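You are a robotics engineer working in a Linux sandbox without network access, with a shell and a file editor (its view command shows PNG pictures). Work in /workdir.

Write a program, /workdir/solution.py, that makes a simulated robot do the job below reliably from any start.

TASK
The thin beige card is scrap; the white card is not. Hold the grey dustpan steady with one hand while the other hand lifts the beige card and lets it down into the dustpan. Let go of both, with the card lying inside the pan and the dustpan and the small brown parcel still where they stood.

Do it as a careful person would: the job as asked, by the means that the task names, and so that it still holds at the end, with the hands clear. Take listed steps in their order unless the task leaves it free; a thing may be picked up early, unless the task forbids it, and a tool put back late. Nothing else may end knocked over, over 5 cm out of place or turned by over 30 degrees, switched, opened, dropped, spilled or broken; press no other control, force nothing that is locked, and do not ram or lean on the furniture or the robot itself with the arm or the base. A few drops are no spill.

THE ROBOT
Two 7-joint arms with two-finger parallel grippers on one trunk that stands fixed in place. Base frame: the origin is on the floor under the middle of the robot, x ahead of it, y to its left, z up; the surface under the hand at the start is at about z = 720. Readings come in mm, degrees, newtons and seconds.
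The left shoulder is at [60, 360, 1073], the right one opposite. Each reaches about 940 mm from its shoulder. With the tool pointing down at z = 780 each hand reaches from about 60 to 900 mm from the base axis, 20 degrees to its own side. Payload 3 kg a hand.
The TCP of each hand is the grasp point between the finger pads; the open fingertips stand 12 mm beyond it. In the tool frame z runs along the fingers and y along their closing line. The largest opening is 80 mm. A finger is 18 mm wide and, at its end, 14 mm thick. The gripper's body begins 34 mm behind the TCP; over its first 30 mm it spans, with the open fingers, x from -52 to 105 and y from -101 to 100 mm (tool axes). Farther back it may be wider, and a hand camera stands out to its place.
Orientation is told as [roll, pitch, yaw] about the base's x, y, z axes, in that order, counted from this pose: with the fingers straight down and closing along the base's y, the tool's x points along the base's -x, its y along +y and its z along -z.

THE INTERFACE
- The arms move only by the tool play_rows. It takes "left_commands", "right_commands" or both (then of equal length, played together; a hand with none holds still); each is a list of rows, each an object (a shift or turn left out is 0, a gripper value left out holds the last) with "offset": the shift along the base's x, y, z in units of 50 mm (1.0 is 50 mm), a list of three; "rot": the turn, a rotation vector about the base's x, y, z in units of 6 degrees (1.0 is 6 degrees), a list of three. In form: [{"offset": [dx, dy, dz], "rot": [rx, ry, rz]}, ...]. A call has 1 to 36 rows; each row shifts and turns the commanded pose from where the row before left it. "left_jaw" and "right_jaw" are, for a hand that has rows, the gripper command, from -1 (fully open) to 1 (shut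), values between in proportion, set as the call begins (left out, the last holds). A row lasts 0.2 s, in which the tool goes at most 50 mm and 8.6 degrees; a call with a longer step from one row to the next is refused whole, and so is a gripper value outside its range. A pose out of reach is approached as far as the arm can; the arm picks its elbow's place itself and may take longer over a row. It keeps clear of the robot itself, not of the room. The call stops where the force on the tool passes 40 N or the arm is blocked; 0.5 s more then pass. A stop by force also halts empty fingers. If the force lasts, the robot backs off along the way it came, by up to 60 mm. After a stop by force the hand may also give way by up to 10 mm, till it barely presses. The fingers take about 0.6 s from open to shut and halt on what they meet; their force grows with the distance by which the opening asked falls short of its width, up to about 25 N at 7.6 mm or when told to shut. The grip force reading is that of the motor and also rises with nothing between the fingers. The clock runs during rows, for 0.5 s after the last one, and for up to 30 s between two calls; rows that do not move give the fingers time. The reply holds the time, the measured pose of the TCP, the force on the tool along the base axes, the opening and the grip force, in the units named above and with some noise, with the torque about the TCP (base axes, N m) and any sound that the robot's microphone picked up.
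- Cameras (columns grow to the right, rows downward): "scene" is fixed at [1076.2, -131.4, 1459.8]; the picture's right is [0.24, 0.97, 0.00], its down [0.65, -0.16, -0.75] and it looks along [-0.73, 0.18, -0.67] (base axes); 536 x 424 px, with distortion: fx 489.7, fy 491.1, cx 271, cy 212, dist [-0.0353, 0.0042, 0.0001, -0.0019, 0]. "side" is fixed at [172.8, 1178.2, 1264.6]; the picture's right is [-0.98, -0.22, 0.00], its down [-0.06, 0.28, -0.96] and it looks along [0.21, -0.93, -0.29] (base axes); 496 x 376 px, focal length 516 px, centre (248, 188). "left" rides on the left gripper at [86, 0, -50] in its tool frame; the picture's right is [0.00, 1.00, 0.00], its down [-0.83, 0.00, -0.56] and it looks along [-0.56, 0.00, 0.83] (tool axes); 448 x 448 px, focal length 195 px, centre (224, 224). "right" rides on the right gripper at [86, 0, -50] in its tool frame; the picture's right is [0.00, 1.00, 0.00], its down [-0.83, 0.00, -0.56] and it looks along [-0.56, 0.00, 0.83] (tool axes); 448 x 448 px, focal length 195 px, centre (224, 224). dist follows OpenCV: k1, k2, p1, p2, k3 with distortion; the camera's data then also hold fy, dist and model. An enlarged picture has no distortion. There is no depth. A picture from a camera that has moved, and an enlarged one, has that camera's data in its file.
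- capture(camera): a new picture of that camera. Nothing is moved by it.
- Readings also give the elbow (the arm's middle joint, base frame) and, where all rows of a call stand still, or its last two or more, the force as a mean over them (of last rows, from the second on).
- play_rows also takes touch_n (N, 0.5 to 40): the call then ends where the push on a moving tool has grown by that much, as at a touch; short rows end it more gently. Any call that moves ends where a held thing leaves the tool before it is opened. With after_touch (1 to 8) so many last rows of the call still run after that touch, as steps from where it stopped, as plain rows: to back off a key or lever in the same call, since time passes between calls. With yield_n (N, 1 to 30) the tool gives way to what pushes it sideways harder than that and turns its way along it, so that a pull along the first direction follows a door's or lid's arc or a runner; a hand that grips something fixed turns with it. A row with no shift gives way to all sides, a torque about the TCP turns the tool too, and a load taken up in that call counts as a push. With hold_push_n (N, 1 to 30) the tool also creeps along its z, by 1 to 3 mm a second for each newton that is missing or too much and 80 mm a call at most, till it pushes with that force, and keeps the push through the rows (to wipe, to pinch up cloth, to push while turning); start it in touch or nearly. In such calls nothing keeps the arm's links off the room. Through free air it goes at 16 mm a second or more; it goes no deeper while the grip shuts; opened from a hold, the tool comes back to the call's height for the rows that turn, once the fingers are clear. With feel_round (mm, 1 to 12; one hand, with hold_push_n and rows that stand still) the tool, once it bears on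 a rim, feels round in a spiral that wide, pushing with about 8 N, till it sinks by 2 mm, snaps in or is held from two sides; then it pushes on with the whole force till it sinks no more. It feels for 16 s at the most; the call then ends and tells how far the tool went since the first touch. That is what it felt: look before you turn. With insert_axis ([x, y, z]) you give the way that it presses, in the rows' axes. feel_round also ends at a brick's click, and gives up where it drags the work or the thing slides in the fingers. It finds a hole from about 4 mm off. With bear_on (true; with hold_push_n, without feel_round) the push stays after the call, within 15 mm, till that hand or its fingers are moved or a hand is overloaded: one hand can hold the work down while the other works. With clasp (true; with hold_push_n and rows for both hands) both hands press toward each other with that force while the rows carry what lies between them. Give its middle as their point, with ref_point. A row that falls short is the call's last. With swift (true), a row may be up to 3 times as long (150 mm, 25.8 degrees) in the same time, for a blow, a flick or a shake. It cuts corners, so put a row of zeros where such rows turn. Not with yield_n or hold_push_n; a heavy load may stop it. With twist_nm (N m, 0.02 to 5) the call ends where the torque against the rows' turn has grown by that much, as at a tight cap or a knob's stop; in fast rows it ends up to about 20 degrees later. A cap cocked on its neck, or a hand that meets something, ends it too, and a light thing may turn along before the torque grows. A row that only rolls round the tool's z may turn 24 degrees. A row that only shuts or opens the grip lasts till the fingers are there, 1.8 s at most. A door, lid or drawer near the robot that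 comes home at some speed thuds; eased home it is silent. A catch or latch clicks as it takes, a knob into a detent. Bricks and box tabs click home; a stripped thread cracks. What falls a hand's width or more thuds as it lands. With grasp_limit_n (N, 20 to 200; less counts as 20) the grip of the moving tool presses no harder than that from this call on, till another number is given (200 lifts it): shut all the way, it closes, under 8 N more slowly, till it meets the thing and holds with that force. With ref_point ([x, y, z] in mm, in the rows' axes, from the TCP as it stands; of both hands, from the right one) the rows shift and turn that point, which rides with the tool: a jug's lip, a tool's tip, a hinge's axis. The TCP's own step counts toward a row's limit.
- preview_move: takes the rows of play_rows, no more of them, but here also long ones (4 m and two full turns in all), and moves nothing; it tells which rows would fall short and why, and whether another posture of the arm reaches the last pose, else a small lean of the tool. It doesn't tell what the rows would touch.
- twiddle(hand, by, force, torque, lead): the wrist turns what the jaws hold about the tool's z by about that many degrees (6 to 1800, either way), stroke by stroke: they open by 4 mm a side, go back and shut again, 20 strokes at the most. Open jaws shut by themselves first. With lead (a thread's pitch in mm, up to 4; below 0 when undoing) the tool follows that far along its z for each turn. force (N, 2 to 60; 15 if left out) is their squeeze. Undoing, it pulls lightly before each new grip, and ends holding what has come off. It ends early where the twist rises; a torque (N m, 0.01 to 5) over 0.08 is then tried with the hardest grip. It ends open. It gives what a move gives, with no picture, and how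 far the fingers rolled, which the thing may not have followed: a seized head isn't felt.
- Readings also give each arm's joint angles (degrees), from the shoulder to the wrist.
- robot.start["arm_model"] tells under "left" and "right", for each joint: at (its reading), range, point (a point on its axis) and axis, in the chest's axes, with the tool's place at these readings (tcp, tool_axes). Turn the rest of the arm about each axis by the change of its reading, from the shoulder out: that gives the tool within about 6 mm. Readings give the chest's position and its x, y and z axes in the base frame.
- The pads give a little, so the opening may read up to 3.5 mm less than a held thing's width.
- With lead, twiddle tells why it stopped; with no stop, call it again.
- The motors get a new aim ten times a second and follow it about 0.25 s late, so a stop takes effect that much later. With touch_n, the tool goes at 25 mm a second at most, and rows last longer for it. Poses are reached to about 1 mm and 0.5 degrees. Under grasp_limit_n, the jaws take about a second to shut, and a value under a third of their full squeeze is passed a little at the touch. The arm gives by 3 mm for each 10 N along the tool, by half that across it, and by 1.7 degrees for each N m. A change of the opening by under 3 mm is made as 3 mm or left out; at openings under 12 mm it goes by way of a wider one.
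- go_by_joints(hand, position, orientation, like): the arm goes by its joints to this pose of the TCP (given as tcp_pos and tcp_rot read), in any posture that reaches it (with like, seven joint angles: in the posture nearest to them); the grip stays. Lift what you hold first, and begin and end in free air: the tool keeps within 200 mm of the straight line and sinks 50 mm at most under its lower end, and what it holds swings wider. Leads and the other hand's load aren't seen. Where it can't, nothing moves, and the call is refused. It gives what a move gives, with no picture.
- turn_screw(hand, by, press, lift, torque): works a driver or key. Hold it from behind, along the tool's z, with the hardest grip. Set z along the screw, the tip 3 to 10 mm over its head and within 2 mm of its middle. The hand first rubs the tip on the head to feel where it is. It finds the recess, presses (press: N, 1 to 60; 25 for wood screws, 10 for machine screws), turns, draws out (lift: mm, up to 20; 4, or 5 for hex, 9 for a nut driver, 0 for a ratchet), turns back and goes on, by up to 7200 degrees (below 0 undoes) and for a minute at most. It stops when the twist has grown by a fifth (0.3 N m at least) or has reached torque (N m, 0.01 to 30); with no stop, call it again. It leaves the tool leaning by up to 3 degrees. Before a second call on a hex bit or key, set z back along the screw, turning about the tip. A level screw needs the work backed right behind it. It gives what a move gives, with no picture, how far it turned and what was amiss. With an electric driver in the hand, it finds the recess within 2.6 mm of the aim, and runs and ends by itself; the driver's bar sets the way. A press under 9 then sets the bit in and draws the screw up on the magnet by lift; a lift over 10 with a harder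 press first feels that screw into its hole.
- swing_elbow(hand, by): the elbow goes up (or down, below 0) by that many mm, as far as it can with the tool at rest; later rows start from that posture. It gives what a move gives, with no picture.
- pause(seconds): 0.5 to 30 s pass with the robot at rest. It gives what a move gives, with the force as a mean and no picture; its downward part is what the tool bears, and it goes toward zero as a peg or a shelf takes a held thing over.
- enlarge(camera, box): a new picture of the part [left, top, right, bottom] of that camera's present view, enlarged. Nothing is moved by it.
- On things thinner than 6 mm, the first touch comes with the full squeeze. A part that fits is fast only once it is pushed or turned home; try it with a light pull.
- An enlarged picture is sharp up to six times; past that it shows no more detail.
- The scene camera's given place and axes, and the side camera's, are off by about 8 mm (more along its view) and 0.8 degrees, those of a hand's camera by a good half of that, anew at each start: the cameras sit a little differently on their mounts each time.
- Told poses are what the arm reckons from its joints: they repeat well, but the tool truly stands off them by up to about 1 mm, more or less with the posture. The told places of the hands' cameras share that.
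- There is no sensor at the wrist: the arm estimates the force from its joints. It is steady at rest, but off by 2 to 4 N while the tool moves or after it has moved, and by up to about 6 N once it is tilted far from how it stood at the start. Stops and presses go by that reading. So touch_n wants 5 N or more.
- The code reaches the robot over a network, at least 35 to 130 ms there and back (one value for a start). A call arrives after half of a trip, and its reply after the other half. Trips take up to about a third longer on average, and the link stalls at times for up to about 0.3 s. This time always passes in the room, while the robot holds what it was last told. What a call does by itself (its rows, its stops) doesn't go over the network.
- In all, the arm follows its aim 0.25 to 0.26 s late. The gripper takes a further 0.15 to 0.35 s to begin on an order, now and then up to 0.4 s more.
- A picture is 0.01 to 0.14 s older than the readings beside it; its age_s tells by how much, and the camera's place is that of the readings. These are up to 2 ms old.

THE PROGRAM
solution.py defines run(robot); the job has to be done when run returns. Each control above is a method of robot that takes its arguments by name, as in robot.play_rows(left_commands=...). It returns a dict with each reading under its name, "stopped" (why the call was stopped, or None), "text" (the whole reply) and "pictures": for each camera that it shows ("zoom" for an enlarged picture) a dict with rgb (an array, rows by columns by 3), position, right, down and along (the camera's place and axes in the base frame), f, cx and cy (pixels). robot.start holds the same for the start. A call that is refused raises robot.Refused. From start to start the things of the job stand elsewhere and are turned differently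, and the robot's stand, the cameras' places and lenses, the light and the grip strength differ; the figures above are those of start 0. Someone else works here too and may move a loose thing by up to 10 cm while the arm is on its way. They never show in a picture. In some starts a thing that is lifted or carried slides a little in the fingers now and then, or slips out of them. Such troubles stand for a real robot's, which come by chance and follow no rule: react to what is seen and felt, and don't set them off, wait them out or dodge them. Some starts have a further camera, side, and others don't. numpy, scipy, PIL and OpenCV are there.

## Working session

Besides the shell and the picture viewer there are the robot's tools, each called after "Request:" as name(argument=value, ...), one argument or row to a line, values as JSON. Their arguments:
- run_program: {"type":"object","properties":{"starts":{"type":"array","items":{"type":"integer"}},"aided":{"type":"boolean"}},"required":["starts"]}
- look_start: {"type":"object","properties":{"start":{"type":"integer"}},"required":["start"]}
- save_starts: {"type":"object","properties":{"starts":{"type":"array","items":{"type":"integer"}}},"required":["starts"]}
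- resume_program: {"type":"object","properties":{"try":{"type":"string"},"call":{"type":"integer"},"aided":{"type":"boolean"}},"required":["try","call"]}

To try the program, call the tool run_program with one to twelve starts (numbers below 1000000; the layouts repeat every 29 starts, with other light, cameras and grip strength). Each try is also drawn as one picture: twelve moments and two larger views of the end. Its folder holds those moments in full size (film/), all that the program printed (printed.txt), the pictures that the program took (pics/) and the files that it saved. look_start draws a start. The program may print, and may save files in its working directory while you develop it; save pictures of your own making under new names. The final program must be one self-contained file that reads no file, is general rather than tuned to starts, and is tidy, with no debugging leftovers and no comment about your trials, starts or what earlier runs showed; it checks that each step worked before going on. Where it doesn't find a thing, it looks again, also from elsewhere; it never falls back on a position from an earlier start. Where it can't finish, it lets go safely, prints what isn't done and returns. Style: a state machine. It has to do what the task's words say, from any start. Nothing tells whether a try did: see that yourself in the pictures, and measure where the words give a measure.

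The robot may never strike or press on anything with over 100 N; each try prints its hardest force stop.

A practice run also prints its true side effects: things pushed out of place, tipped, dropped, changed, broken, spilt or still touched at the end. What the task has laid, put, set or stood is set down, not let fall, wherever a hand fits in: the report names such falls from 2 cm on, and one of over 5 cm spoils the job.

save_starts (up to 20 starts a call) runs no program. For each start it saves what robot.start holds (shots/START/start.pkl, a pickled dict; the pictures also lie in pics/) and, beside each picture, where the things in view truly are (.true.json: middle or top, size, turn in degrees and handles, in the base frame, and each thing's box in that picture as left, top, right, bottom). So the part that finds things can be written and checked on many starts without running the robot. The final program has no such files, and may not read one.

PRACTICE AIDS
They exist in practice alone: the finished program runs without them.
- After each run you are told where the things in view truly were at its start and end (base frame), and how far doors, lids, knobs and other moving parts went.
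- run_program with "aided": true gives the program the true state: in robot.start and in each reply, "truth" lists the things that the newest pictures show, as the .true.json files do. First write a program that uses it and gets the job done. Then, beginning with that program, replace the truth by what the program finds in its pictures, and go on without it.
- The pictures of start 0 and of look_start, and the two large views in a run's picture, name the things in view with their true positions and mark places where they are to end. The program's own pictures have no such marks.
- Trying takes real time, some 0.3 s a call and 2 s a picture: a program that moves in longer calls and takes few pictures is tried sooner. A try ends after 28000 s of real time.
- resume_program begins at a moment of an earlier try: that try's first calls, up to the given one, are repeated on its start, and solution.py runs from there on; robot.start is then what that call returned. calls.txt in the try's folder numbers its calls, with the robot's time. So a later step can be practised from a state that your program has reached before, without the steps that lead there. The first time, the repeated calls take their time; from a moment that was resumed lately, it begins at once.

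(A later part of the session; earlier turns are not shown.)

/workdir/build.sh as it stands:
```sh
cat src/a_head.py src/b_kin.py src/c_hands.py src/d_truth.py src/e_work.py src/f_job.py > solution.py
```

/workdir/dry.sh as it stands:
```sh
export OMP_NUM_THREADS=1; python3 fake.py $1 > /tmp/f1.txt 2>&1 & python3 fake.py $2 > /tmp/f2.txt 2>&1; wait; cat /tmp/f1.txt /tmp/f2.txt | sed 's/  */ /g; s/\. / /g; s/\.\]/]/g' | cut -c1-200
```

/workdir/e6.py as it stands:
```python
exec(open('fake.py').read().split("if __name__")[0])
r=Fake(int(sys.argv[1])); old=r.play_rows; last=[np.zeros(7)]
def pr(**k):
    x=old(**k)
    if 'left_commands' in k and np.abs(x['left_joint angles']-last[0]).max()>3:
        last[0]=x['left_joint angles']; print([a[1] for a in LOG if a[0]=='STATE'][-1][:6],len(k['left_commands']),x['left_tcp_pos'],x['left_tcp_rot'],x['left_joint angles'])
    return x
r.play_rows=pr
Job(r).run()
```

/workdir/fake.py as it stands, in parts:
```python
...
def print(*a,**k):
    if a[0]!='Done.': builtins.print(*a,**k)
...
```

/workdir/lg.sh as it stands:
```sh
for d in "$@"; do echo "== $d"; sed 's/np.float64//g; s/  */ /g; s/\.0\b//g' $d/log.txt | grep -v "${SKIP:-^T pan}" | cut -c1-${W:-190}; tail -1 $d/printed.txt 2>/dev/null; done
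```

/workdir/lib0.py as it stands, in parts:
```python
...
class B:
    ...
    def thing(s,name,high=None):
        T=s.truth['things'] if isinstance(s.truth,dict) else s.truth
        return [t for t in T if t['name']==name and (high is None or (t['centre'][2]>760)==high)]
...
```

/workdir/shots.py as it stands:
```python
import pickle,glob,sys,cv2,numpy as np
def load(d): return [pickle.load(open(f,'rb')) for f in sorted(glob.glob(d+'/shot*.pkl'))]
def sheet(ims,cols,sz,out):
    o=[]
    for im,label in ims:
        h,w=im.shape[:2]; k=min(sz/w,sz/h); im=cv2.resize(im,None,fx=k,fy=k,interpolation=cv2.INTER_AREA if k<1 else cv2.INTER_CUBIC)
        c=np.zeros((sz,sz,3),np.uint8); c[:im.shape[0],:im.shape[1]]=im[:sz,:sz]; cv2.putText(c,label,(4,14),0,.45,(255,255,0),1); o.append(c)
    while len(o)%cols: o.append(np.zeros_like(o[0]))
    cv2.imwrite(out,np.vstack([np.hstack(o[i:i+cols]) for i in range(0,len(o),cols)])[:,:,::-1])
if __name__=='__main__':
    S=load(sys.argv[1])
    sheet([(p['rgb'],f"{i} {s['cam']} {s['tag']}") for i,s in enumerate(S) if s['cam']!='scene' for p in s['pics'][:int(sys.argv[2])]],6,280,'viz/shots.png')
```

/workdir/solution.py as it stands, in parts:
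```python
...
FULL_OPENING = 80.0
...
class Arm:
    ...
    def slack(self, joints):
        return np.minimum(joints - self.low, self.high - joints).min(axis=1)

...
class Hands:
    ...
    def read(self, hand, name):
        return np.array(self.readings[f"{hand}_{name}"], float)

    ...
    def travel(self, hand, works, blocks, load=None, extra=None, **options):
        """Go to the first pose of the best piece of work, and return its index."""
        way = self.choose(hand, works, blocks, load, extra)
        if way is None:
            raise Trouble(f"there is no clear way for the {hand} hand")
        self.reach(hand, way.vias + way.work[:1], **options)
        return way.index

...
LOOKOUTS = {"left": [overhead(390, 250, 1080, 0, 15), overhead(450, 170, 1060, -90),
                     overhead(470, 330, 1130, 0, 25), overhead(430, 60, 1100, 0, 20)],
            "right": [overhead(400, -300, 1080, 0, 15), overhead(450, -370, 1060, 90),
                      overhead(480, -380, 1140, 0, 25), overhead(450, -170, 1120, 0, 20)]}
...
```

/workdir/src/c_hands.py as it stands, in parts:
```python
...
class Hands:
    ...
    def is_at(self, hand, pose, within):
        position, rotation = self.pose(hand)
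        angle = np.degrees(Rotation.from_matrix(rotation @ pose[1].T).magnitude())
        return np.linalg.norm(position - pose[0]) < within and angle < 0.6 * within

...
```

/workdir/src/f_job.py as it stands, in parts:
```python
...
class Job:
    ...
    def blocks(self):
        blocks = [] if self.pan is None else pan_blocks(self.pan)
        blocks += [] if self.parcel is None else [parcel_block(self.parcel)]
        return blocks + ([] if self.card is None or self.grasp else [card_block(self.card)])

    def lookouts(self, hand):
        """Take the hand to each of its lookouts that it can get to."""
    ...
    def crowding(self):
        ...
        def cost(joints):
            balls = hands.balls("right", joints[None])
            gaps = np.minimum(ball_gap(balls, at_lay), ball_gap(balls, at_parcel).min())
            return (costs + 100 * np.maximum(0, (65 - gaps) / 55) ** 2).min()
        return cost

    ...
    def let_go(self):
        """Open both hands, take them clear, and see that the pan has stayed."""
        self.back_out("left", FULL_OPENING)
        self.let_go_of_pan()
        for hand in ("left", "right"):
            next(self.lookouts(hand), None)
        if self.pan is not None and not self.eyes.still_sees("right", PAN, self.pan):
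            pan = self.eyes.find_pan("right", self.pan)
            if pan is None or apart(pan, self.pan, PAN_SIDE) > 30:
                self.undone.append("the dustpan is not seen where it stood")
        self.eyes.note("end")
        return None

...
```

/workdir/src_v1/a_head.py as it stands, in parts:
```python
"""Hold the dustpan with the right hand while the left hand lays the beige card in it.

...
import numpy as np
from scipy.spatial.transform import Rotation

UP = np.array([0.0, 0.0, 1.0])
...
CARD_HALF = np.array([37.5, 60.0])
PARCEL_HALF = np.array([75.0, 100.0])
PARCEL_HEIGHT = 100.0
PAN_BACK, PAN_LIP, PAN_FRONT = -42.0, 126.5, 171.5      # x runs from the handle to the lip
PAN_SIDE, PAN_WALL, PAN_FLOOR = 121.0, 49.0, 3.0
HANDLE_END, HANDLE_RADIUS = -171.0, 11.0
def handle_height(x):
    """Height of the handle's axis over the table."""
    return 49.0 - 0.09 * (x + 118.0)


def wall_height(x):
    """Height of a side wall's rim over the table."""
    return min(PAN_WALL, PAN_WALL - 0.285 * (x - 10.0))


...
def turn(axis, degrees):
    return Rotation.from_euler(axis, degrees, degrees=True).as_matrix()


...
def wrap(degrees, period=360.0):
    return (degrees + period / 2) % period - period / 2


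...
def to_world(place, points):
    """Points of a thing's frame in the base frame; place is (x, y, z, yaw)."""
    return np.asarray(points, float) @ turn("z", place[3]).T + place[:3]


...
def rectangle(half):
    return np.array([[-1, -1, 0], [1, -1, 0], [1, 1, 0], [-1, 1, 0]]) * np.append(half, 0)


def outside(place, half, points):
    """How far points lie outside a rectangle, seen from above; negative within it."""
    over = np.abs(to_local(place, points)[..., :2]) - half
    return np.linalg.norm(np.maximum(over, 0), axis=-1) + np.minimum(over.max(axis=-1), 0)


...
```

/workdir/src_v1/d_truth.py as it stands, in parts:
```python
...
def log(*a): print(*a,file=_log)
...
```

```bash
cd /workdir && python3 - <<'EOF'
s=open('src/f_job.py').read()
s=s.replace("""            return (costs + 100 * np.maximum(0, (65 - gaps) / 55) ** 2).min()
""","""            cramped = max(0, 1 - hands.arms["right"].slack(joints[None])[0] / 8)
            return (costs + 100 * np.maximum(0, (60 - gaps) / 50) ** 2).min() + 60 * cramped ** 2
""")
s=s.replace("""        for hand in ("left", "right"):
            next(self.lookouts(hand), None)
""","""        for hand in ("left", "right"):
            self.hands.travel(hand, [[lookout] for lookout in LOOKOUTS[hand][:2]], self.blocks(),
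                              opening=FULL_OPENING)
""")
open('src/f_job.py','w').write(s)
EOF
sh dry.sh "6 7 21" "28 10 0" ; sh build.sh; python3 -m pyflakes solution.py 2>/dev/null | head
```

```text
6 pan [ 501 -227 -12] parcel [500 250] shcptcpclcl costs [18] hold [-135, 0] -180 28 [23] [ 23 15 3 155 -125 22 -19] [63, 25] gap 28 cpu 14 
7 pan [ 441 -291 -4] parcel [450 200] shcptcpclcl costs [9, 11, 23] hold [-135, 0] -180 15 [21] [ 14 13 -2 160 -152 8 -12] [124, 36] gap 11 cpu 14 
21 pan [ 410 -252 -94] parcel [450 250] shcptcpclcl costs [19, 9] hold [100, 121.0] 0 45 [40] [ -8 34 -4 130 69 51 21] [55, 14] gap 9 cpu 14 
28 pan [ 451 -257 -2] parcel [450 250] shcptcpclcl costs [20, 20] hold [-135, 0] -180 15 [13] [ 17 14 -1 158 -144 7 -18] [118, 32] gap 28 cpu 14 
10 pan [ 467 -266 -85] parcel [450 300] shcptcpclcl costs [19, 19] hold [100, -121.0] 0 45 [17] [ -9 24 -9 152 66 50 3] [115, 15] gap 26 cpu 13 
0 pan [ 449 -194 2] parcel [450 300] shcptcpclcl costs [6, 8] hold [-135, 0] -180 28 [3] [ 23 12 8 161 -140 23 -12] [72, 27] gap 21 cpu 14 
```

```bash
cd /workdir && python3 e6.py 28 | sed 's/  */ /g; s/\. / /g; s/\.\]/]/g' | tail -4; python3 e6.py 7 | sed 's/  */ /g; s/\. / /g; s/\.\]/]/g' | tail -15
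```

```text
lay_ca 2 [ 497 -320 775] [ 20 0 178] [ 22 85 62 62 -65 49 -107]
lay_ca 6 [ 498 -296 759] [ 20 -0 178] [ 17 84 60 68 -67 46 -105]
lay_ca 8 [ 498 -296 869] [ 20 0 178] [ 13 75 66 74 -63 53 -103]
let_go 23 [ 450 170 1060] [ -0 -0 -90] [-84 43 119 138 -39 71 -33]
survey 15 [ 450 170 1060] [ 0 0 -90] [ -8 -22 32 140 13 60 -75]
turn_c 13 [382 87 950] [ 45 -0 -48] [-12 -11 67 148 -45 52 39]
turn_c 5 [347 136 850] [ 75 -0 -48] [ 11 35 53 145 -82 104 82]
turn_c 9 [365 82 850] [ 75 0 -30] [ 18 45 49 124 -70 113 82]
turn_c 11 [402 26 950] [ 45 -0 -30] [ -8 29 71 124 -60 91 63]
pinch_ 11 [352 68 939] [ 45 -0 -72] [-51 28 110 154 -85 70 47]
pinch_ 5 [326 123 839] [ 75 0 -72] [-48 -32 124 157 -76 50 80]
pinch_ 5 [362 134 839] [ 75 -0 -72] [-52 -35 122 156 -83 46 83]
pinch_ 6 [362 84 909] [ 75 -0 -72] [-41 -20 110 154 -80 57 68]
carry_ 19 [ 491 -321 844] [ 20 0 -169] [ 21 74 58 70 -63 48 -88]
lay_ca 3 [ 491 -321 800] [ 20 -0 -169] [ 22 78 56 67 -64 45 -89]
lay_ca 2 [ 492 -325 775] [ 20 0 -169] [ 24 81 55 64 -64 44 -90]
lay_ca 6 [ 487 -301 759] [ 20 -0 -169] [ 20 79 53 71 -67 40 -87]
lay_ca 8 [ 487 -301 869] [ 20 0 -169] [ 16 69 60 77 -62 47 -87]
let_go 30 [ 390 250 1080] [-0 15 -0] [-29 -35 39 141 22 84 -4]
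```

Request:
run_program(
  starts=[35,36,37,40,43,44,50,51,57,29],
  aided=true,
)

```text
start 35: the program ran to its end; ended at 113 s after 86 calls; force stops 0; side effects: none; picture: runs/011_start35/film.png
truly, at the start (base frame, mm): dustpan middle [501.0, -227.0, 752.0], turned -12.0 degrees; contents card middle [450.0, 244.0, 820.0], turned -90.0 degrees; small parcel middle [500.0, 250.0, 770.0], turned -90.0 degrees; polythene sleeve middle [710.0, 150.0, 720.0], its own corners [[611.0, 215.0, 720.0], [619.0, 75.0, 720.0], [809.0, 85.0, 720.0], [801.0, 225.0, 720.0]], 100% lying open; sponge middle [660.0, -10.0, 736.0]; red-ink marker pen middle [685.0, 298.0, 730.0], turned 168.0 degrees; marker cap middle [737.0, 287.0, 731.0], turned 168.0 degrees; contents card middle [710.0, 400.0, 720.0], turned -104.0 degrees
truly, at the end (base frame, mm): dustpan middle [501.0, -226.0, 752.0], turned -12.0 degrees; contents card middle [534.0, -257.0, 724.0], turned -178.0 degrees; small parcel middle [500.0, 250.0, 770.0], turned -90.0 degrees
truly, parts that move: third bench drawer slides from 0 (shut) to 320 (open) mm: 0 at the start, 0 to 0 on the way, 0 at the end; cushion machine switch turns from -10 (shut) to 10 (open) degrees: -10 at the start, -10 to -10 on the way, -10 at the end; tape dispenser lever turns from 0 (shut) to 65 (open) degrees: -0 at the start, -0 to -0 on the way, -0 at the end
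Done.

start 36: the program ran to its end; ended at 205 s after 156 calls; force stops 0; side effects: none; picture: runs/011_start36/film.png
truly, at the start (base frame, mm): dustpan middle [441.0, -291.0, 752.0], turned -4.0 degrees; contents card middle [400.0, 194.0, 820.0], turned -90.0 degrees; small parcel middle [450.0, 200.0, 770.0], turned -90.0 degrees; sponge middle [610.0, -60.0, 736.0]
truly, at the end (base frame, mm): dustpan middle [441.0, -290.0, 752.0], turned -4.0 degrees; contents card middle [486.0, -356.0, 724.0], turned 176.0 degrees; small parcel middle [449.0, 200.0, 770.0], turned -90.0 degrees; red-ink marker pen middle [635.0, 248.0, 730.0], turned 168.0 degrees
truly, parts that move: third bench drawer slides from 0 (shut) to 320 (open) mm: 0 at the start, 0 to 0 on the way, 0 at the end; fourth bench drawer slides from 0 (shut) to 320 (open) mm: 0 at the start, 0 to 0 on the way, 0 at the end; second bench drawer slides from 0 (shut) to 320 (open) mm: 0 at the start, 0 to 0 on the way, 0 at the end; ink pad lid turns from 0 (shut) to 175 (open) degrees: 170 at the start, 170 to 170 on the way, 170 at the end; postal scale tare button slides from 0 (shut) to 2 (open) mm: -0 at the start, -0 to -0 on the way, -0 at the end; cushion machine switch turns from -10 (shut) to 10 (open) degrees: -10 at the start, -10 to -10 on the way, -10 at the end; tape dispenser lever turns from 0 (shut) to 65 (open) degrees: -0 at the start, -0 to -0 on the way, -0 at the end
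Done.

start 37: the program ran to its end; ended at 114 s after 86 calls; force stops 0; side effects: none; picture: runs/011_start37/film.png
truly, at the start (base frame, mm): dustpan middle [458.0, -187.0, 752.0], turned 7.0 degrees; contents card middle [400.0, 294.0, 820.0], turned -90.0 degrees; small parcel middle [450.0, 300.0, 770.0], turned -90.0 degrees; sponge middle [610.0, 40.0, 736.0]; polythene sleeve middle [660.0, 200.0, 720.0], its own corners [[562.0, 265.0, 720.0], [569.0, 125.0, 720.0], [759.0, 135.0, 720.0], [751.0, 275.0, 720.0]], 100% lying open; red-ink marker pen middle [635.0, 348.0, 730.0], turned 168.0 degrees; marker cap middle [687.0, 337.0, 731.0], turned 168.0 degrees; contents card middle [660.0, 450.0, 720.0], turned -104.0 degrees
truly, at the end (base frame, mm): dustpan middle [457.0, -187.0, 752.0], turned 7.0 degrees; contents card middle [503.0, -221.0, 724.0], turned -178.0 degrees; small parcel middle [450.0, 300.0, 770.0], turned -90.0 degrees; sponge middle [610.0, 40.0, 736.0]; polythene sleeve middle [660.0, 200.0, 720.0], its own corners [[562.0, 265.0, 720.0], [569.0, 125.0, 720.0], [759.0, 135.0, 720.0], [751.0, 275.0, 720.0]], 100% lying open; red-ink marker pen middle [635.0, 348.0, 730.0], turned 168.0 degrees; marker cap middle [687.0, 337.0, 731.0], turned 168.0 degrees
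truly, parts that move: third bench drawer slides from 0 (shut) to 320 (open) mm: 0 at the start, 0 to 0 on the way, 0 at the end; second bench drawer slides from 0 (shut) to 320 (open) mm: 0 at the start, 0 to 0 on the way, 0 at the end; tape dispenser lever turns from 0 (shut) to 65 (open) degrees: -0 at the start, -0 to -0 on the way, -0 at the end
Done.

start 40: the program ran to its end; ended at 120 s after 86 calls; force stops 0; side effects: none; picture: runs/011_start40/film.png
truly, at the start (base frame, mm): dustpan middle [460.0, -252.0, 752.0], turned 5.0 degrees; contents card middle [400.0, 194.0, 820.0], turned -90.0 degrees; small parcel middle [450.0, 200.0, 770.0], turned -90.0 degrees; polythene sleeve middle [660.0, 100.0, 720.0], its own corners [[561.0, 165.0, 720.0], [569.0, 25.0, 720.0], [759.0, 35.0, 720.0], [751.0, 175.0, 720.0]], 100% lying open; red-ink marker pen middle [635.0, 248.0, 730.0], turned 168.0 degrees; sponge middle [610.0, -60.0, 736.0]; marker cap middle [687.0, 237.0, 731.0], turned 168.0 degrees; contents card middle [660.0, 350.0, 720.0], turned -104.0 degrees; sealer arm middle [970.0, 172.0, 875.0], turned to -24.0 degrees (shut -24.0, open 0.0); sealer timer dial middle [915.0, 25.0, 754.0], turned to 0.0 degrees (shut 0.0, open 120.0); cotton wick middle [885.0, -106.0, 783.0]; water pot middle [885.0, -96.0, 766.0], turned -90.0 degrees
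truly, at the end (base frame, mm): dustpan middle [460.0, -251.0, 752.0], turned 5.0 degrees; contents card middle [504.0, -303.0, 724.0], turned -178.0 degrees; small parcel middle [450.0, 200.0, 770.0], turned -90.0 degrees; red-ink marker pen middle [635.0, 248.0, 730.0], turned 168.0 degrees
truly, parts that move: sealer arm turns from -24 (shut) to 0 (open) degrees: -24 at the start, -24 to -24 on the way, -24 at the end; sealer timer dial turns from 0 (shut) to 120 (open) degrees: 0 at the start, 0 to 0 on the way, 0 at the end; third bench drawer slides from 0 (shut) to 320 (open) mm: 0 at the start, 0 to 0 on the way, 0 at the end; second bench drawer slides from 0 (shut) to 320 (open) mm: 0 at the start, 0 to 0 on the way, 0 at the end; cushion machine switch turns from -10 (shut) to 10 (open) degrees: -10 at the start, -10 to -10 on the way, -10 at the end; tape dispenser lever turns from 0 (shut) to 65 (open) degrees: -0 at the start, -0 to -0 on the way, -0 at the end
Done.

start 43: the program ran to its end; ended at 212 s after 157 calls; force stops 0; side effects: none; picture: runs/011_start43/film.png
truly, at the start (base frame, mm): dustpan middle [498.0, -228.0, 752.0], turned -10.0 degrees; contents card middle [450.0, 244.0, 820.0], turned -90.0 degrees; small parcel middle [500.0, 250.0, 770.0], turned -90.0 degrees; polythene sleeve middle [710.0, 150.0, 720.0], its own corners [[612.0, 215.0, 720.0], [619.0, 75.0, 720.0], [809.0, 85.0, 720.0], [801.0, 225.0, 720.0]], 100% lying open; sponge middle [660.0, -10.0, 736.0]; red-ink marker pen middle [685.0, 298.0, 730.0], turned 168.0 degrees; marker cap middle [737.0, 287.0, 731.0], turned 168.0 degrees; contents card middle [710.0, 400.0, 720.0], turned -104.0 degrees
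truly, at the end (base frame, mm): dustpan middle [498.0, -228.0, 752.0], turned -10.0 degrees; contents card middle [530.0, -268.0, 724.0], turned 167.0 degrees; small parcel middle [498.0, 249.0, 770.0], turned -90.0 degrees
truly, parts that move: ink pad lid turns from 0 (shut) to 175 (open) degrees: 170 at the start, 170 to 170 on the way, 170 at the end; postal scale tare button slides from 0 (shut) to 2 (open) mm: -0 at the start, -0 to -0 on the way, -0 at the end; third bench drawer slides from 0 (shut) to 320 (open) mm: 0 at the start, 0 to 0 on the way, 0 at the end; cushion machine switch turns from -10 (shut) to 10 (open) degrees: -10 at the start, -10 to -10 on the way, -10 at the end; tape dispenser lever turns from 0 (shut) to 65 (open) degrees: -0 at the start, -0 to -0 on the way, -0 at the end
Done.

start 44: the program ran to its end; ended at 120 s after 86 calls; force stops 0; side effects: none; picture: runs/011_start44/film.png
truly, at the start (base frame, mm): dustpan middle [436.0, -229.0, 752.0], turned -10.0 degrees; contents card middle [400.0, 244.0, 820.0], turned -90.0 degrees; polythene sleeve middle [660.0, 150.0, 720.0], its own corners [[562.0, 215.0, 720.0], [569.0, 75.0, 720.0], [759.0, 85.0, 720.0], [751.0, 225.0, 720.0]], 100% lying open; marker cap middle [687.0, 287.0, 731.0], turned 168.0 degrees; sealer arm middle [970.0, 222.0, 875.0], turned to -24.0 degrees (shut -24.0, open 0.0); red-ink marker pen middle [635.0, 298.0, 730.0], turned 168.0 degrees; small parcel middle [450.0, 250.0, 770.0], turned -90.0 degrees; cushion machine switch middle [895.0, -420.0, 844.0], turned to -10.0 degrees (shut -10.0, open 10.0); sponge middle [610.0, -10.0, 736.0]; tape dispenser lever middle [930.0, -241.0, 888.0], turned to -0.0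 degrees (shut 0.0, open 65.0); contents card middle [660.0, 400.0, 720.0], turned -104.0 degrees; sealer timer dial middle [915.0, 75.0, 754.0], turned to 0.0 degrees (shut 0.0, open 120.0)
truly, at the end (base frame, mm): dustpan middle [436.0, -229.0, 752.0], turned -9.0 degrees; contents card middle [470.0, -270.0, 724.0], turned 169.0 degrees; small parcel middle [450.0, 250.0, 770.0], turned -90.0 degrees; red-ink marker pen middle [635.0, 298.0, 730.0], turned 168.0 degrees
truly, parts that move: sealer arm turns from -24 (shut) to 0 (open) degrees: -24 at the start, -24 to -24 on the way, -24 at the end; cushion machine switch turns from -10 (shut) to 10 (open) degrees: -10 at the start, -10 to -10 on the way, -10 at the end; tape dispenser lever turns from 0 (shut) to 65 (open) degrees: -0 at the start, -0 to -0 on the way, -0 at the end; sealer timer dial turns from 0 (shut) to 120 (open) degrees: 0 at the start, 0 to 0 on the way, 0 at the end; third bench drawer slides from 0 (shut) to 320 (open) mm: 0 at the start, 0 to 0 on the way, 0 at the end; fourth bench drawer slides from 0 (shut) to 320 (open) mm: 0 at the start, 0 to 0 on the way, 0 at the end
Done.

start 50: the program ran to its end; ended at 122 s after 86 calls; force stops 0; side effects: none; picture: runs/011_start50/film.png
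truly, at the start (base frame, mm): dustpan middle [410.0, -252.0, 752.0], turned -94.0 degrees; contents card middle [400.0, 244.0, 820.0], turned -90.0 degrees; polythene sleeve middle [660.0, 150.0, 720.0], its own corners [[561.0, 215.0, 720.0], [569.0, 75.0, 720.0], [759.0, 85.0, 720.0], [751.0, 225.0, 720.0]], 100% lying open; sponge middle [610.0, -10.0, 736.0]; sealer arm middle [970.0, 222.0, 875.0], turned to -24.0 degrees (shut -24.0, open 0.0); marker cap middle [687.0, 287.0, 731.0], turned 168.0 degrees; red-ink marker pen middle [635.0, 298.0, 730.0], turned 168.0 degrees; small parcel middle [450.0, 250.0, 770.0], turned -90.0 degrees; cotton wick middle [885.0, -56.0, 783.0]; sealer timer dial middle [915.0, 75.0, 754.0], turned to 0.0 degrees (shut 0.0, open 120.0); water pot middle [885.0, -46.0, 766.0], turned -90.0 degrees
truly, at the end (base frame, mm): dustpan middle [410.0, -252.0, 752.0], turned -93.0 degrees; contents card middle [450.0, -295.0, 724.0], turned -95.0 degrees; small parcel middle [450.0, 250.0, 770.0], turned -90.0 degrees; red-ink marker pen middle [635.0, 298.0, 730.0], turned 168.0 degrees
truly, parts that move: sealer arm turns from -24 (shut) to 0 (open) degrees: -24 at the start, -24 to -24 on the way, -24 at the end; sealer timer dial turns from 0 (shut) to 120 (open) degrees: 0 at the start, 0 to 0 on the way, 0 at the end; third bench drawer slides from 0 (shut) to 320 (open) mm: 0 at the start, 0 to 0 on the way, 0 at the end
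Done.

start 51: the program ran to its end; ended at 118 s after 86 calls; force stops 0; side effects: none; picture: runs/011_start51/film.png
truly, at the start (base frame, mm): dustpan middle [394.0, -401.0, 752.0], turned 76.0 degrees; contents card middle [350.0, 294.0, 820.0], turned -90.0 degrees; cotton wick middle [835.0, -6.0, 783.0]; sponge middle [560.0, 40.0, 736.0]; water pot middle [835.0, 4.0, 766.0], turned -90.0 degrees; tape dispenser lever middle [880.0, -190.0, 888.0], turned to -0.0 degrees (shut 0.0, open 65.0); sealer timer dial middle [865.0, 125.0, 754.0], turned to 0.0 degrees (shut 0.0, open 120.0); polythene sleeve middle [610.0, 200.0, 720.0], its own corners [[511.0, 265.0, 720.0], [519.0, 125.0, 720.0], [709.0, 135.0, 720.0], [701.0, 275.0, 720.0]], 100% lying open; sealer arm middle [920.0, 272.0, 875.0], turned to -24.0 degrees (shut -24.0, open 0.0); gummed tape dispenser middle [914.0, -61.0, 775.0], turned -90.0 degrees; gummed tape roll middle [967.0, -100.0, 789.0], turned 0.0 degrees; marker cap middle [637.0, 337.0, 731.0], turned 168.0 degrees; heat sealer middle [854.0, 260.0, 767.0], turned -90.0 degrees; mug middle [740.0, -630.0, 767.0], turned -50.0 degrees; red-ink marker pen middle [585.0, 348.0, 730.0], turned 168.0 degrees
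truly, at the end (base frame, mm): dustpan middle [394.0, -401.0, 752.0], turned 76.0 degrees; contents card middle [402.0, -363.0, 724.0], turned 163.0 degrees; small parcel middle [400.0, 300.0, 770.0], turned -90.0 degrees; red-ink marker pen middle [585.0, 348.0, 730.0], turned 168.0 degrees; polythene sleeve middle [610.0, 200.0, 720.0], its own corners [[511.0, 265.0, 720.0], [519.0, 125.0, 720.0], [709.0, 135.0, 720.0], [701.0, 275.0, 720.0]], 100% lying open; sponge middle [560.0, 40.0, 736.0]; marker cap middle [637.0, 337.0, 731.0], turned 168.0 degrees
truly, parts that move: tape dispenser lever turns from 0 (shut) to 65 (open) degrees: -0 at the start, -0 to -0 on the way, -0 at the end; sealer timer dial turns from 0 (shut) to 120 (open) degrees: 0 at the start, 0 to 0 on the way, 0 at the end; sealer arm turns from -24 (shut) to 0 (open) degrees: -24 at the start, -24 to -24 on the way, -24 at the end; cushion machine switch turns from -10 (shut) to 10 (open) degrees: -10 at the start, -10 to -10 on the way, -10 at the end; second bench drawer slides from 0 (shut) to 320 (open) mm: 0 at the start, 0 to 0 on the way, 0 at the end
Done.

start 57: the program ran to its end; ended at 120 s after 86 calls; force stops 0; side effects: none; picture: runs/011_start57/film.png
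truly, at the start (base frame, mm): dustpan middle [451.0, -257.0, 752.0], turned -2.0 degrees; contents card middle [400.0, 244.0, 820.0], turned -90.0 degrees; sealer arm middle [970.0, 222.0, 875.0], turned to -24.0 degrees (shut -24.0, open 0.0); polythene sleeve middle [660.0, 150.0, 720.0], its own corners [[561.0, 215.0, 720.0], [569.0, 75.0, 720.0], [759.0, 85.0, 720.0], [751.0, 225.0, 720.0]], 100% lying open; sponge middle [610.0, -10.0, 736.0]; marker cap middle [687.0, 287.0, 731.0], turned 168.0 degrees; red-ink marker pen middle [635.0, 298.0, 730.0], turned 168.0 degrees; cotton wick middle [885.0, -56.0, 783.0]; sealer timer dial middle [915.0, 75.0, 754.0], turned to 0.0 degrees (shut 0.0, open 120.0); small parcel middle [450.0, 250.0, 770.0], turned -90.0 degrees; water pot middle [885.0, -46.0, 766.0], turned -90.0 degrees; cushion machine switch middle [895.0, -420.0, 844.0], turned to -10.0 degrees (shut -10.0, open 10.0)
truly, at the end (base frame, mm): dustpan middle [451.0, -257.0, 752.0], turned -2.0 degrees; contents card middle [490.0, -292.0, 724.0], turned 173.0 degrees; small parcel middle [450.0, 250.0, 770.0], turned -90.0 degrees; red-ink marker pen middle [635.0, 298.0, 730.0], turned 168.0 degrees; polythene sleeve middle [660.0, 150.0, 720.0], its own corners [[561.0, 215.0, 720.0], [569.0, 75.0, 720.0], [759.0, 85.0, 720.0], [751.0, 225.0, 720.0]], 100% lying open; sponge middle [610.0, -10.0, 736.0]; marker cap middle [687.0, 287.0, 731.0], turned 168.0 degrees
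truly, parts that move: sealer arm turns from -24 (shut) to 0 (open) degrees: -24 at the start, -24 to -24 on the way, -24 at the end; sealer timer dial turns from 0 (shut) to 120 (open) degrees: 0 at the start, 0 to 0 on the way, 0 at the end; cushion machine switch turns from -10 (shut) to 10 (open) degrees: -10 at the start, -10 to -10 on the way, -10 at the end; third bench drawer slides from 0 (shut) to 320 (open) mm: 0 at the start, 0 to 0 on the way, 0 at the end; second bench drawer slides from 0 (shut) to 320 (open) mm: 0 at the start, 0 to 0 on the way, 0 at the end; tape dispenser lever turns from 0 (shut) to 65 (open) degrees: -0 at the start, -0 to -0 on the way, -0 at the end
Done.

start 29: the program ran to its end; ended at 118 s after 86 calls; force stops 0; side effects: none; picture: runs/011_start29/film.png
truly, at the start (base frame, mm): dustpan middle [449.0, -194.0, 752.0], turned 2.0 degrees; contents card middle [400.0, 294.0, 820.0], turned -90.0 degrees; small parcel middle [450.0, 300.0, 770.0], turned -90.0 degrees; polythene sleeve middle [660.0, 200.0, 720.0], its own corners [[562.0, 265.0, 720.0], [569.0, 125.0, 720.0], [759.0, 135.0, 720.0], [751.0, 275.0, 720.0]], 100% lying open; red-ink marker pen middle [635.0, 348.0, 730.0], turned 168.0 degrees; marker cap middle [687.0, 337.0, 731.0], turned 168.0 degrees; sponge middle [610.0, 40.0, 736.0]; contents card middle [660.0, 450.0, 720.0], turned -104.0 degrees; sealer arm middle [970.0, 272.0, 875.0], turned to -24.0 degrees (shut -24.0, open 0.0); sealer timer dial middle [915.0, 125.0, 754.0], turned to 0.0 degrees (shut 0.0, open 120.0); cotton wick middle [885.0, -7.0, 783.0]; water pot middle [885.0, 4.0, 766.0], turned -90.0 degrees; heat sealer middle [904.0, 260.0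, 767.0], turned -90.0 degrees; postal scale tare button middle [796.0, 522.0, 739.0], slid to -0.0 (shut 0.0, open 2.0)
truly, at the end (base frame, mm): dustpan middle [449.0, -195.0, 752.0], turned 2.0 degrees; contents card middle [488.0, -244.0, 724.0], turned 176.0 degrees; small parcel middle [450.0, 300.0, 770.0], turned -90.0 degrees; red-ink marker pen middle [635.0, 348.0, 730.0], turned 168.0 degrees
truly, parts that move: sealer arm turns from -24 (shut) to 0 (open) degrees: -24 at the start, -24 to -24 on the way, -24 at the end; sealer timer dial turns from 0 (shut) to 120 (open) degrees: 0 at the start, 0 to 0 on the way, 0 at the end; postal scale tare button slides from 0 (shut) to 2 (open) mm: -0 at the start, -0 to -0 on the way, -0 at the end; second bench drawer slides from 0 (shut) to 320 (open) mm: 0 at the start, 0 to 0 on the way, 0 at the end; cushion machine switch turns from -10 (shut) to 10 (open) degrees: -10 at the start, -10 to -10 on the way, -10 at the end; tape dispenser lever turns from 0 (shut) to 65 (open) degrees: -0 at the start, -0 to -0 on the way, -0 at the end
Done.
```

```bash
cd /workdir && for d in runs/011_*; do echo "== $d $(grep -E '^(hold|crowding|RESULT|firm|TROUBLE|  PREVIEW)' $d/log.txt | sed 's/np.float64//g; s/  */ /g; s/\(\.[0-9]\)[0-9]*/\1/g; s/array//g; s/Grasp//; s/skew=0.0, //' | cut -c1-75 | tr '\n' '|' | cut -c1-330)"; done; echo; grep -E "^T (down|open|low|off)" runs/011_start{35,50}/log.txt -h | cut -c1-75; grep -hE "^T card|STATE s" runs/011_start{36,43}/log.txt | sed 's/\.0//g'
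```

```text
== runs/011_start29 hold [-135, 0, 50.5] ((-180.0), ([ 0. , 0.5, -0. ])) crowding 2.7|crowding 3.4 [ 23.1 12.3 7.9 161.2 -140.7 23.3 -11.7]|firm (along=(20.0), depth=(22.0)) True 42.4 30.2|RESULT margin 15.6|
== runs/011_start35 hold [-135, 0, 50.5] ((-180.0), ([ 0. , 0.5, -0. ])) crowding 75.9|crowding 21.3 [ 16.2 15.5 9.8 154.9 -123.3 23.6 -21.2]|firm (along=(8.0), depth=(22.0)) True 21.6 17.2|RESULT margin 13.2|
== runs/011_start36 hold [-115, 0, 48.7] ((-180.0), ([ 0. , 0.4, -0. ])) crowding 55.0|crowding 26.3 [ 11.3 12.2 2. 160.9 -153.9 15.9 -9.1]|firm (along=(12.0), depth=(22.0)) True 32.2 26.2|RESULT margin 17.1|
== runs/011_start37 hold [-135, 0, 50.5] ((-180.0), ([ 0. , 0.5, -0. ])) crowding 2.5|crowding 3.5 [ 21.8 12.7 7.1 160. -147.8 22.1 -11.9]|firm (along=(20.0), depth=(22.0)) True 25.6 20.9|RESULT margin 19.3|
== runs/011_start40 hold [-135, 0, 50.5] ((-180.0), ([ 0. , 0.3, -0. ])) crowding 12.2|crowding 14.6 [ 6.1 14.8 6.1 156.4 -149.7 6.8 -23.6]|firm (along=(16.0), depth=(22.0)) True 19.7 15.3|RESULT margin 20.0|
== runs/011_start43 hold [-135, 0, 50.5] ((-180.0), ([ 0. , 0.5, -0. ])) crowding 46.3|crowding 10.5 [ 16.9 14.9 8.3 155.6 -127.6 22.5 -19.4]|firm (along=(16.0), depth=(22.0)) True 36.4 28.5|RESULT margin 18.4|
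== runs/011_start44 hold [-135, 0, 50.5] ((-180.0), ([ 0. , 0.5, -0. ])) crowding 13.6|crowding 7.5 [ 17.7 11.1 13.9 163.9 -127.4 26.1 -13.2]|firm (along=(12.0), depth=(22.0)) True 27.7 22.5|RESULT margin 21.7|
== runs/011_start50 hold [100, -121.0, 23] ((0.0), ([0. , 0.8, 0. ])) crowding 84.8|crowding 67.5 [ -6.9 20.6 -8.8 164.2 83.1 47.4 -7.1]|firm (along=(12.0), depth=(22.0)) True 23.4 19.9|RESULT margin 21.4|
== runs/011_start51 hold [-135, 0, 50.5] ((0.0), ([ 0. , -0.3, 0. ])) crowding 1.7|crowding 1.7 [ -6.4 16.4 -19.9 154.8 58.8 24.1 -158.7]|firm (along=(16.0), depth=(22.0)) True 28.1 21.7|RESULT margin 40.2|
== runs/011_start57 hold [-135, 0, 50.5] ((-180.0), ([ 0. , 0.5, -0. ])) crowding 7.8|crowding 3.5 [ 5.4 10.5 15.5 165. -148.1 25. -10.1]|firm (along=(20.0), depth=(22.0)) True 22.7 18.4|RESULT margin 19.4|

T down True [536.0, -273.0, 762.0] -177.0 70 [726.0, 798.0] in tool [-9.9 -
T open True [535.0, -268.0, 757.0] -177.0 62 [723.0, 791.0] in tool [-11.  
T open True [535.0, -260.0, 752.0] -177.0 48 [723.0, 781.0] in tool [-11.2 
T open True [535.0, -257.0, 746.0] -177.0 35 [723.0, 768.0] in tool [-10.9 
T low True [534.0, -255.0, 737.0] -177.0 20 [723.0, 751.0] in tool [-10.9 -
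T off True [535.0, -257.0, 724.0] -178.0 0 [723.0, 725.0] in tool [-11.7   
T down True [465.0, -296.0, 760.0] -94.0 70 [724.0, 797.0] in tool [-13.   
T open True [459.0, -296.0, 757.0] -94.0 61 [723.0, 790.0] in tool [-13.2  
T open True [453.0, -295.0, 752.0] -94.0 49 [723.0, 781.0] in tool [-12.1 -
T open True [449.0, -294.0, 746.0] -95.0 35 [723.0, 768.0] in tool [-11.7 -
T low True [448.0, -294.0, 737.0] -95.0 21 [723.0, 752.0] in tool [-11.6 -1
T off True [450.0, -295.0, 724.0] -95.0 0 [723.0, 725.0] in tool [-12.    2
STATE survey 0
T card [400, 194, 820] -90 0 [450, 200, 770] -90
T card [472, 210, 820] -86 0 [450, 200, 770] -90
STATE slide_card 52.2
T card [411, 199, 820] -89 0 [449, 200, 770] -90
STATE slide_card 97.7
T card [398, 197, 820] -89 0 [449, 200, 770] -90
T card [398, 197, 820] -89 0 [449, 200, 770] -90
T card [386, 135, 820] -71 0 [449, 200, 770] -90
T card [386, 135, 820] -71 0 [449, 200, 770] -90
STATE survey 0
T card [450, 244, 820] -90 0 [500, 250, 770] -90
T card [508, 216, 820] -84 0 [500, 250, 770] -90
STATE slide_card 57.4
T card [461, 214, 820] -86 0 [499, 249, 770] -90
STATE slide_card 104.6
T card [442, 213, 820] -86 0 [498, 249, 770] -90
T card [442, 213, 820] -86 0 [498, 249, 770] -90
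T card [436, 184, 820] -72 0 [498, 249, 770] -90
T card [436, 184, 820] -72 0 [498, 249, 770] -90
```

```bash
cd /workdir && sed -i 's/^from scipy.spatial.transform import Rotation/from scipy.optimize import least_squares\nfrom scipy.spatial.transform import Rotation/' src/a_head.py && cat > src/d_see.py <<'EOF'

# ---------------------------------------------------------------- seeing

STEP, RIDGE, ROUGH = range(3)       # an edge, a thin light line, and a rounded outline
SEARCH_CELL = 3.0
MOUNT_DOUBT = np.array([3.0, 3.0, 4.0, 0.35, 0.35, 0.35])   # of a camera's told place and axes
# Lightness and two hues, from the logarithms of red, green and blue.
SHADES = np.array([[0.3, 0.5, 0.2], [1.5, -1.5, 0.0], [0.0, 1.5, -1.5]], np.float32)


class Thing:
    """A thing's shape, as points along its edges."""

    def __init__(self, name, period, edges):
        self.name, self.period = name, period
        points, tangents, kinds = [], [], []
        for start, end, kind in edges:
            span = np.subtract(end, start)
            count = int(np.linalg.norm(span) / 6)
            points += list(start + np.outer((np.arange(count) + 1) / (count + 1), span))
            tangents += [span / np.linalg.norm(span)] * count
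            kinds += [kind] * count
        self.points, self.tangents, self.kinds = map(np.array, (points, tangents, kinds))


def outline(half, z):
    corners = rectangle(half) + UP * z
    return [(corners[i - 1], corners[i], STEP) for i in range(4)]


CARD = Thing("beige card", 180, outline(CARD_HALF, 0.5))
PARCEL = Thing("parcel", 180, outline(PARCEL_HALF, PARCEL_HEIGHT) + [
    ([x, -PARCEL_HALF[1], PARCEL_HEIGHT], [x, PARCEL_HALF[1], PARCEL_HEIGHT], STEP)
    for x in (-TAPE_HALF_WIDTH, TAPE_HALF_WIDTH)])
PAN = Thing("dustpan", 360, [
    ([PAN_BACK, -PAN_SIDE, PAN_WALL], [PAN_BACK, PAN_SIDE, PAN_WALL], RIDGE),
    ([PAN_LIP, -PAN_SIDE, PAN_FLOOR], [PAN_LIP, PAN_SIDE, PAN_FLOOR], STEP),
    ([PAN_FRONT, -PAN_SIDE, 0], [PAN_FRONT, PAN_SIDE, 0], STEP),
    *(([a, y, wall_height(a)], [b, y, wall_height(b)], RIDGE)
      for y in (-PAN_SIDE, PAN_SIDE) for a, b in ((PAN_BACK, 10), (10, 150))),
    *(([-160, y, handle_height(-160)], [-50, y, handle_height(-50)], ROUGH)
      for y in (-HANDLE_RADIUS, HANDLE_RADIUS))])

# Points of a thing, the pixels where its edges were met, and the edges' normals there.
Sighting = collections.namedtuple("Sighting", "view points pixels normals support")


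class View:
    """A picture and its camera; a mount is a correction of the camera's place and axes."""

    def __init__(self, picture):
        self.image = np.log(np.float32(picture["rgb"]) + 12) @ SHADES.T
        self.position = np.array(picture["position"], float)
        self.axes = np.array([picture[name] for name in ("right", "down", "along")], float).T
        self.focal, self.centre = picture["f"], np.array([picture["cx"], picture["cy"]], float)
        self.size = np.array(self.image.shape[1::-1])

    def project(self, mount, points):
        """Pixels of points, and the mm that a pixel spans there."""
        local = (((points - self.position) @ self.axes - mount[:3])
                 @ Rotation.from_rotvec(mount[3:], degrees=True).as_matrix())
        scale = np.maximum(local[..., 2], 1.0) / self.focal
        return local[..., :2] / scale[..., None] + self.centre, scale

    def shows(self, pixels, border=4):
        return ((pixels > border) & (pixels < self.size - border)).all(axis=-1)

    def sample(self, pixels):
        grid = np.float32(np.clip(pixels - 0.5, -1, self.size)).reshape(len(pixels), -1, 2)
        shades = cv2.remap(self.image, grid, None, cv2.INTER_LINEAR, None, cv2.BORDER_REPLICATE)
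        return shades.reshape(pixels.shape[:-1] + (3,))

    def edge_map(self, mount, centre, cells):
        """Edges in a level plane, seen from above: their strength, at twice their angle."""
        ticks = (np.arange(4 * cells + 2) - 2 * cells - 0.5) * SEARCH_CELL / 2
        points = centre + np.stack(np.meshgrid(ticks, ticks, [0.0], indexing="ij"), -1)[:, :, 0]
        pixels = self.project(mount, points)[0]
        plane = cv2.GaussianBlur(self.sample(pixels), (0, 0), 0.7)
        slopes = np.gradient(plane, axis=0) + 1j * np.gradient(plane, axis=1)
        edges = (slopes ** 2).sum(axis=-1) * self.shows(pixels)
        edges /= np.abs(edges) + 0.04 ** 2
        pair = cv2.GaussianBlur(np.dstack([edges.real, edges.imag]), (0, 0), 1.2)
        pair = cv2.resize(pair, (2 * cells + 1,) * 2, interpolation=cv2.INTER_AREA)
        return pair[..., 0] + 1j * pair[..., 1]

    def candidates(self, mount, thing, centre, reach, count):
        """The places within reach of a centre at which the thing's edges match best."""
        points, tangents = thing.points[::2], thing.tangents[::2]
        inner = int(reach / SEARCH_CELL)
        rim = int(np.linalg.norm(points[:, :2], axis=1).max() / SEARCH_CELL) + 1
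        levels = np.round(points[:, 2] / 10) * 10
        maps = {level: self.edge_map(mount, centre + UP * level, inner + rim)
                for level in set(levels)}
        yaws = np.arange(-thing.period / 2, thing.period / 2, 2.5)
        size = 2 * inner + 1
        scores = np.zeros((len(yaws), size, size), np.float32)
        for score, yaw in zip(scores, yaws):
            cells = np.round(points @ turn("z", yaw).T / SEARCH_CELL).astype(int) + rim
            angles = np.radians(yaw) + np.arctan2(tangents[:, 1], tangents[:, 0])
            for (i, j, _), level, phase in zip(cells, levels, np.exp(-2j * angles)):
                score -= (maps[level][i:i + size, j:j + size] * np.complex64(phase)).real
        best, best_yaw = scores.max(axis=0) / len(points), yaws[scores.argmax(axis=0)]
        for _ in range(count):
            i, j = np.unravel_index(best.argmax(), best.shape)
            yield np.append(centre + SEARCH_CELL * np.array([i - inner, j - inner, 0]), best_yaw[i, j]), best[i, j]
            best[max(i - 2, 0):i + 3, max(j - 2, 0):j + 3] = -1

    def sight(self, mount, thing, place, reach, hidden=None):
        """Meet the thing's edges within reach of where they would be at a place."""
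        points = to_world(place, thing.points)
        pixels, scale = self.project(mount, points)
        ahead = self.project(mount, to_world(place, thing.points + thing.tangents))[0] - pixels
        ahead /= np.linalg.norm(ahead, axis=1, keepdims=True) + 1e-9
        normals = ahead @ [[0, 1], [-1, 0]]
        due = thing.kinds != ROUGH
        if hidden is not None:
            due &= outside(hidden, CARD_HALF, points) > 3
        pitch = np.maximum(0.5, 0.35 / scale)
        offsets = np.arange(-24, 25) * pitch[:, None]
        grid = (pixels[:, None, None] + offsets[..., None, None] * normals[:, None, None]
                + np.arange(-4, 5)[:, None] * (pitch[:, None] * ahead)[:, None, None])
        profile = self.sample(grid).mean(axis=2)
        step = np.linalg.norm(np.roll(profile, 2, 1) - np.roll(profile, -2, 1), axis=2)
        light = profile[..., 0]
        ridge = light - (np.roll(light, 5, 1) + np.roll(light, -5, 1)) / 2
        response = np.where(thing.kinds[:, None] == RIDGE, ridge, step)
        distance = offsets * scale[:, None]
        window = np.exp(-0.5 * (distance / np.maximum(reach, scale[:, None])) ** 2)
        peaks = (response >= np.roll(response, 1, 1)) & (response > np.roll(response, -1, 1))
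        k = 6 + (response * window * peaks)[:, 6:-6].argmax(axis=1)
        rows = np.arange(len(k))
        before, top, after = (response[rows, k + d] for d in (-1, 0, 1))
        fine = np.clip((after - before) / (2 * np.maximum(2 * top - before - after, 1e-6)), -1, 1)
        found = offsets[rows, k] + fine * pitch
        met = due & self.shows(pixels) & peaks[rows, k] & (top > 0.06)
        close = met & (np.abs(found) < np.maximum(1.0, 1.0 / scale))
        support = close.sum() / max((due & self.shows(pixels)).sum(), 0.7 * due.sum())
        return Sighting(self, thing.points[met], (pixels + found[:, None] * normals)[met],
                        normals[met], support)


def misfit(sighting, mount, place):
    pixels, scale = sighting.view.project(mount, to_world(place, sighting.points))
    return ((pixels - sighting.pixels) * sighting.normals).sum(axis=1) * scale


def adjust(mount, places, sightings, doubt):
    """The mount and the places that best explain each thing's list of sightings."""
    def unpack(values):
        shifts = np.insert(values[6:].reshape(-1, 3), 2, 0.0, axis=1)
        return mount + values[:6] * doubt, list(places + shifts)

    def residuals(values):
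        moved, spots = unpack(values)
        misfits = np.concatenate([misfit(sighting, moved, spot)
                                  for spot, some in zip(spots, sightings) for sighting in some])
        robust = np.sign(misfits) * np.sqrt(np.log1p((misfits / 0.6) ** 2))
        return np.concatenate([0.5 * robust, values[:6], values[6:] / 30])

    return unpack(least_squares(residuals, np.zeros(6 + 3 * len(places)), max_nfev=15).x)
EOF
python3 - <<'EOF'
s=open('src/a_head.py').read()
s=s.replace("PARCEL_HEIGHT = 100.0\n","PARCEL_HEIGHT, TAPE_HALF_WIDTH = 100.0, 24.0\n")
open('src/a_head.py','w').write(s)
EOF
cat > vis.py <<'EOF'
import sys,time,pickle,glob
exec(''.join(open(f'/workdir/src/{n}.py').read() for n in ('a_head','b_kin','d_see')))
from shots import load,sheet
np.set_printoptions(precision=1,suppress=True,linewidth=200)
NAME={PAN:'dustpan',PARCEL:'small parcel',CARD:'contents card'}
def tplace(s,th):
    t=s['truth'][NAME[th]]
    if th is PAN:
        yaw=np.degrees(np.arctan2(t['centre'][1]-t['handles'][0][1],t['centre'][0]-t['handles'][0][0]))
        return np.array([*t['centre'][:2],720,(yaw+t['yaw'])/2])
    return np.array([*t['centre'][:2],720 if th is PARCEL else t['centre'][2]+.5*(t['centre'][2]>800)-.5*(t['centre'][2]<800),wrap(t['yaw']+90,180)])
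def diff(a,b,th): d=(a-b)[[0,1,3]]; d[2]=wrap(d[2],th.period); return d
def draw(pic,view,mount,items):
    im=cv2.resize(pic['rgb'],None,fx=2,fy=2,interpolation=cv2.INTER_CUBIC)
    for th,place,sg in items:
        for u in view.project(mount,to_world(place,th.points))[0]: cv2.circle(im,tuple(np.clip(u*2,-9,2000).astype(int)),1,(0,255,0),-1)
        if sg is not None:
            for u in sg.pixels: cv2.circle(im,tuple((u*2).astype(int)),1,(255,0,0),-1)
    return im
RUNS=sorted(glob.glob('runs/011_*'))
EOF
cat > v1.py <<'EOF'
exec(open('vis.py').read())
Z=np.zeros(6)
for d in RUNS:
    out=[]
    for s in load(d):
        if s['tag']!='survey': continue
        v=View(s['pics'][0])
        for th in ((PAN,) if s['cam']=='right' else (PARCEL,CARD)):
            T=tplace(s,th); t0=time.time()
            c=np.array([450,-280 if th is PAN else 250,720.]) if th is not CARD else tplace(s,PARCEL)[:3]+UP*100.5
            C=list(v.candidates(Z,th,c,240 if th is not CARD else 130,8))
            good=[np.linalg.norm(diff(p,T,th)*[1,1,2])<17 for p,_ in C]
            out.append(f"{th.name[:3]} {C[good.index(True)][1] if any(good) else -1:.2f}/{C[good.index(False)][1]:.2f}")
    print(d[-2:],' '.join(out),'%.1f'%(time.time()-t0))
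EOF
python3 v1.py
```

```text
29 par 0.64/0.41 bei 0.74/0.54 par 0.33/0.38 bei 0.46/0.38 dus 0.65/0.43 dus 0.57/0.45 0.5
35 par 0.55/0.40 bei 0.70/0.53 par 0.43/0.41 bei 0.69/0.49 dus 0.64/0.39 dus 0.62/0.43 0.5
36 par 0.59/0.38 bei 0.72/0.46 par 0.56/0.37 bei 0.67/0.41 dus 0.61/0.39 dus 0.60/0.36 0.5
37 par 0.56/0.39 bei 0.75/0.47 par 0.33/0.32 bei 0.57/0.40 dus 0.60/0.42 dus 0.54/0.41 0.5
40 par 0.61/0.39 bei 0.70/0.47 par 0.57/0.40 bei 0.68/0.40 dus 0.69/0.47 dus 0.62/0.45 0.5
43 par 0.53/0.35 bei 0.67/0.50 par 0.41/0.35 bei 0.66/0.42 dus 0.55/0.33 dus 0.54/0.39 0.5
44 par 0.60/0.39 bei 0.76/0.47 par 0.42/0.37 bei 0.74/0.46 dus 0.66/0.40 dus 0.63/0.46 0.5
50 par 0.59/0.38 bei 0.73/0.46 par 0.40/0.38 bei 0.72/0.39 dus 0.51/0.39 dus 0.53/0.36 0.5
51 par 0.63/0.42 bei 0.72/0.47 par -1.00/0.38 bei 0.47/0.41 dus 0.61/0.40 dus 0.60/0.37 0.5
57 par 0.60/0.39 bei 0.75/0.49 par 0.41/0.37 bei 0.71/0.40 dus 0.65/0.42 dus 0.65/0.45 0.5
```

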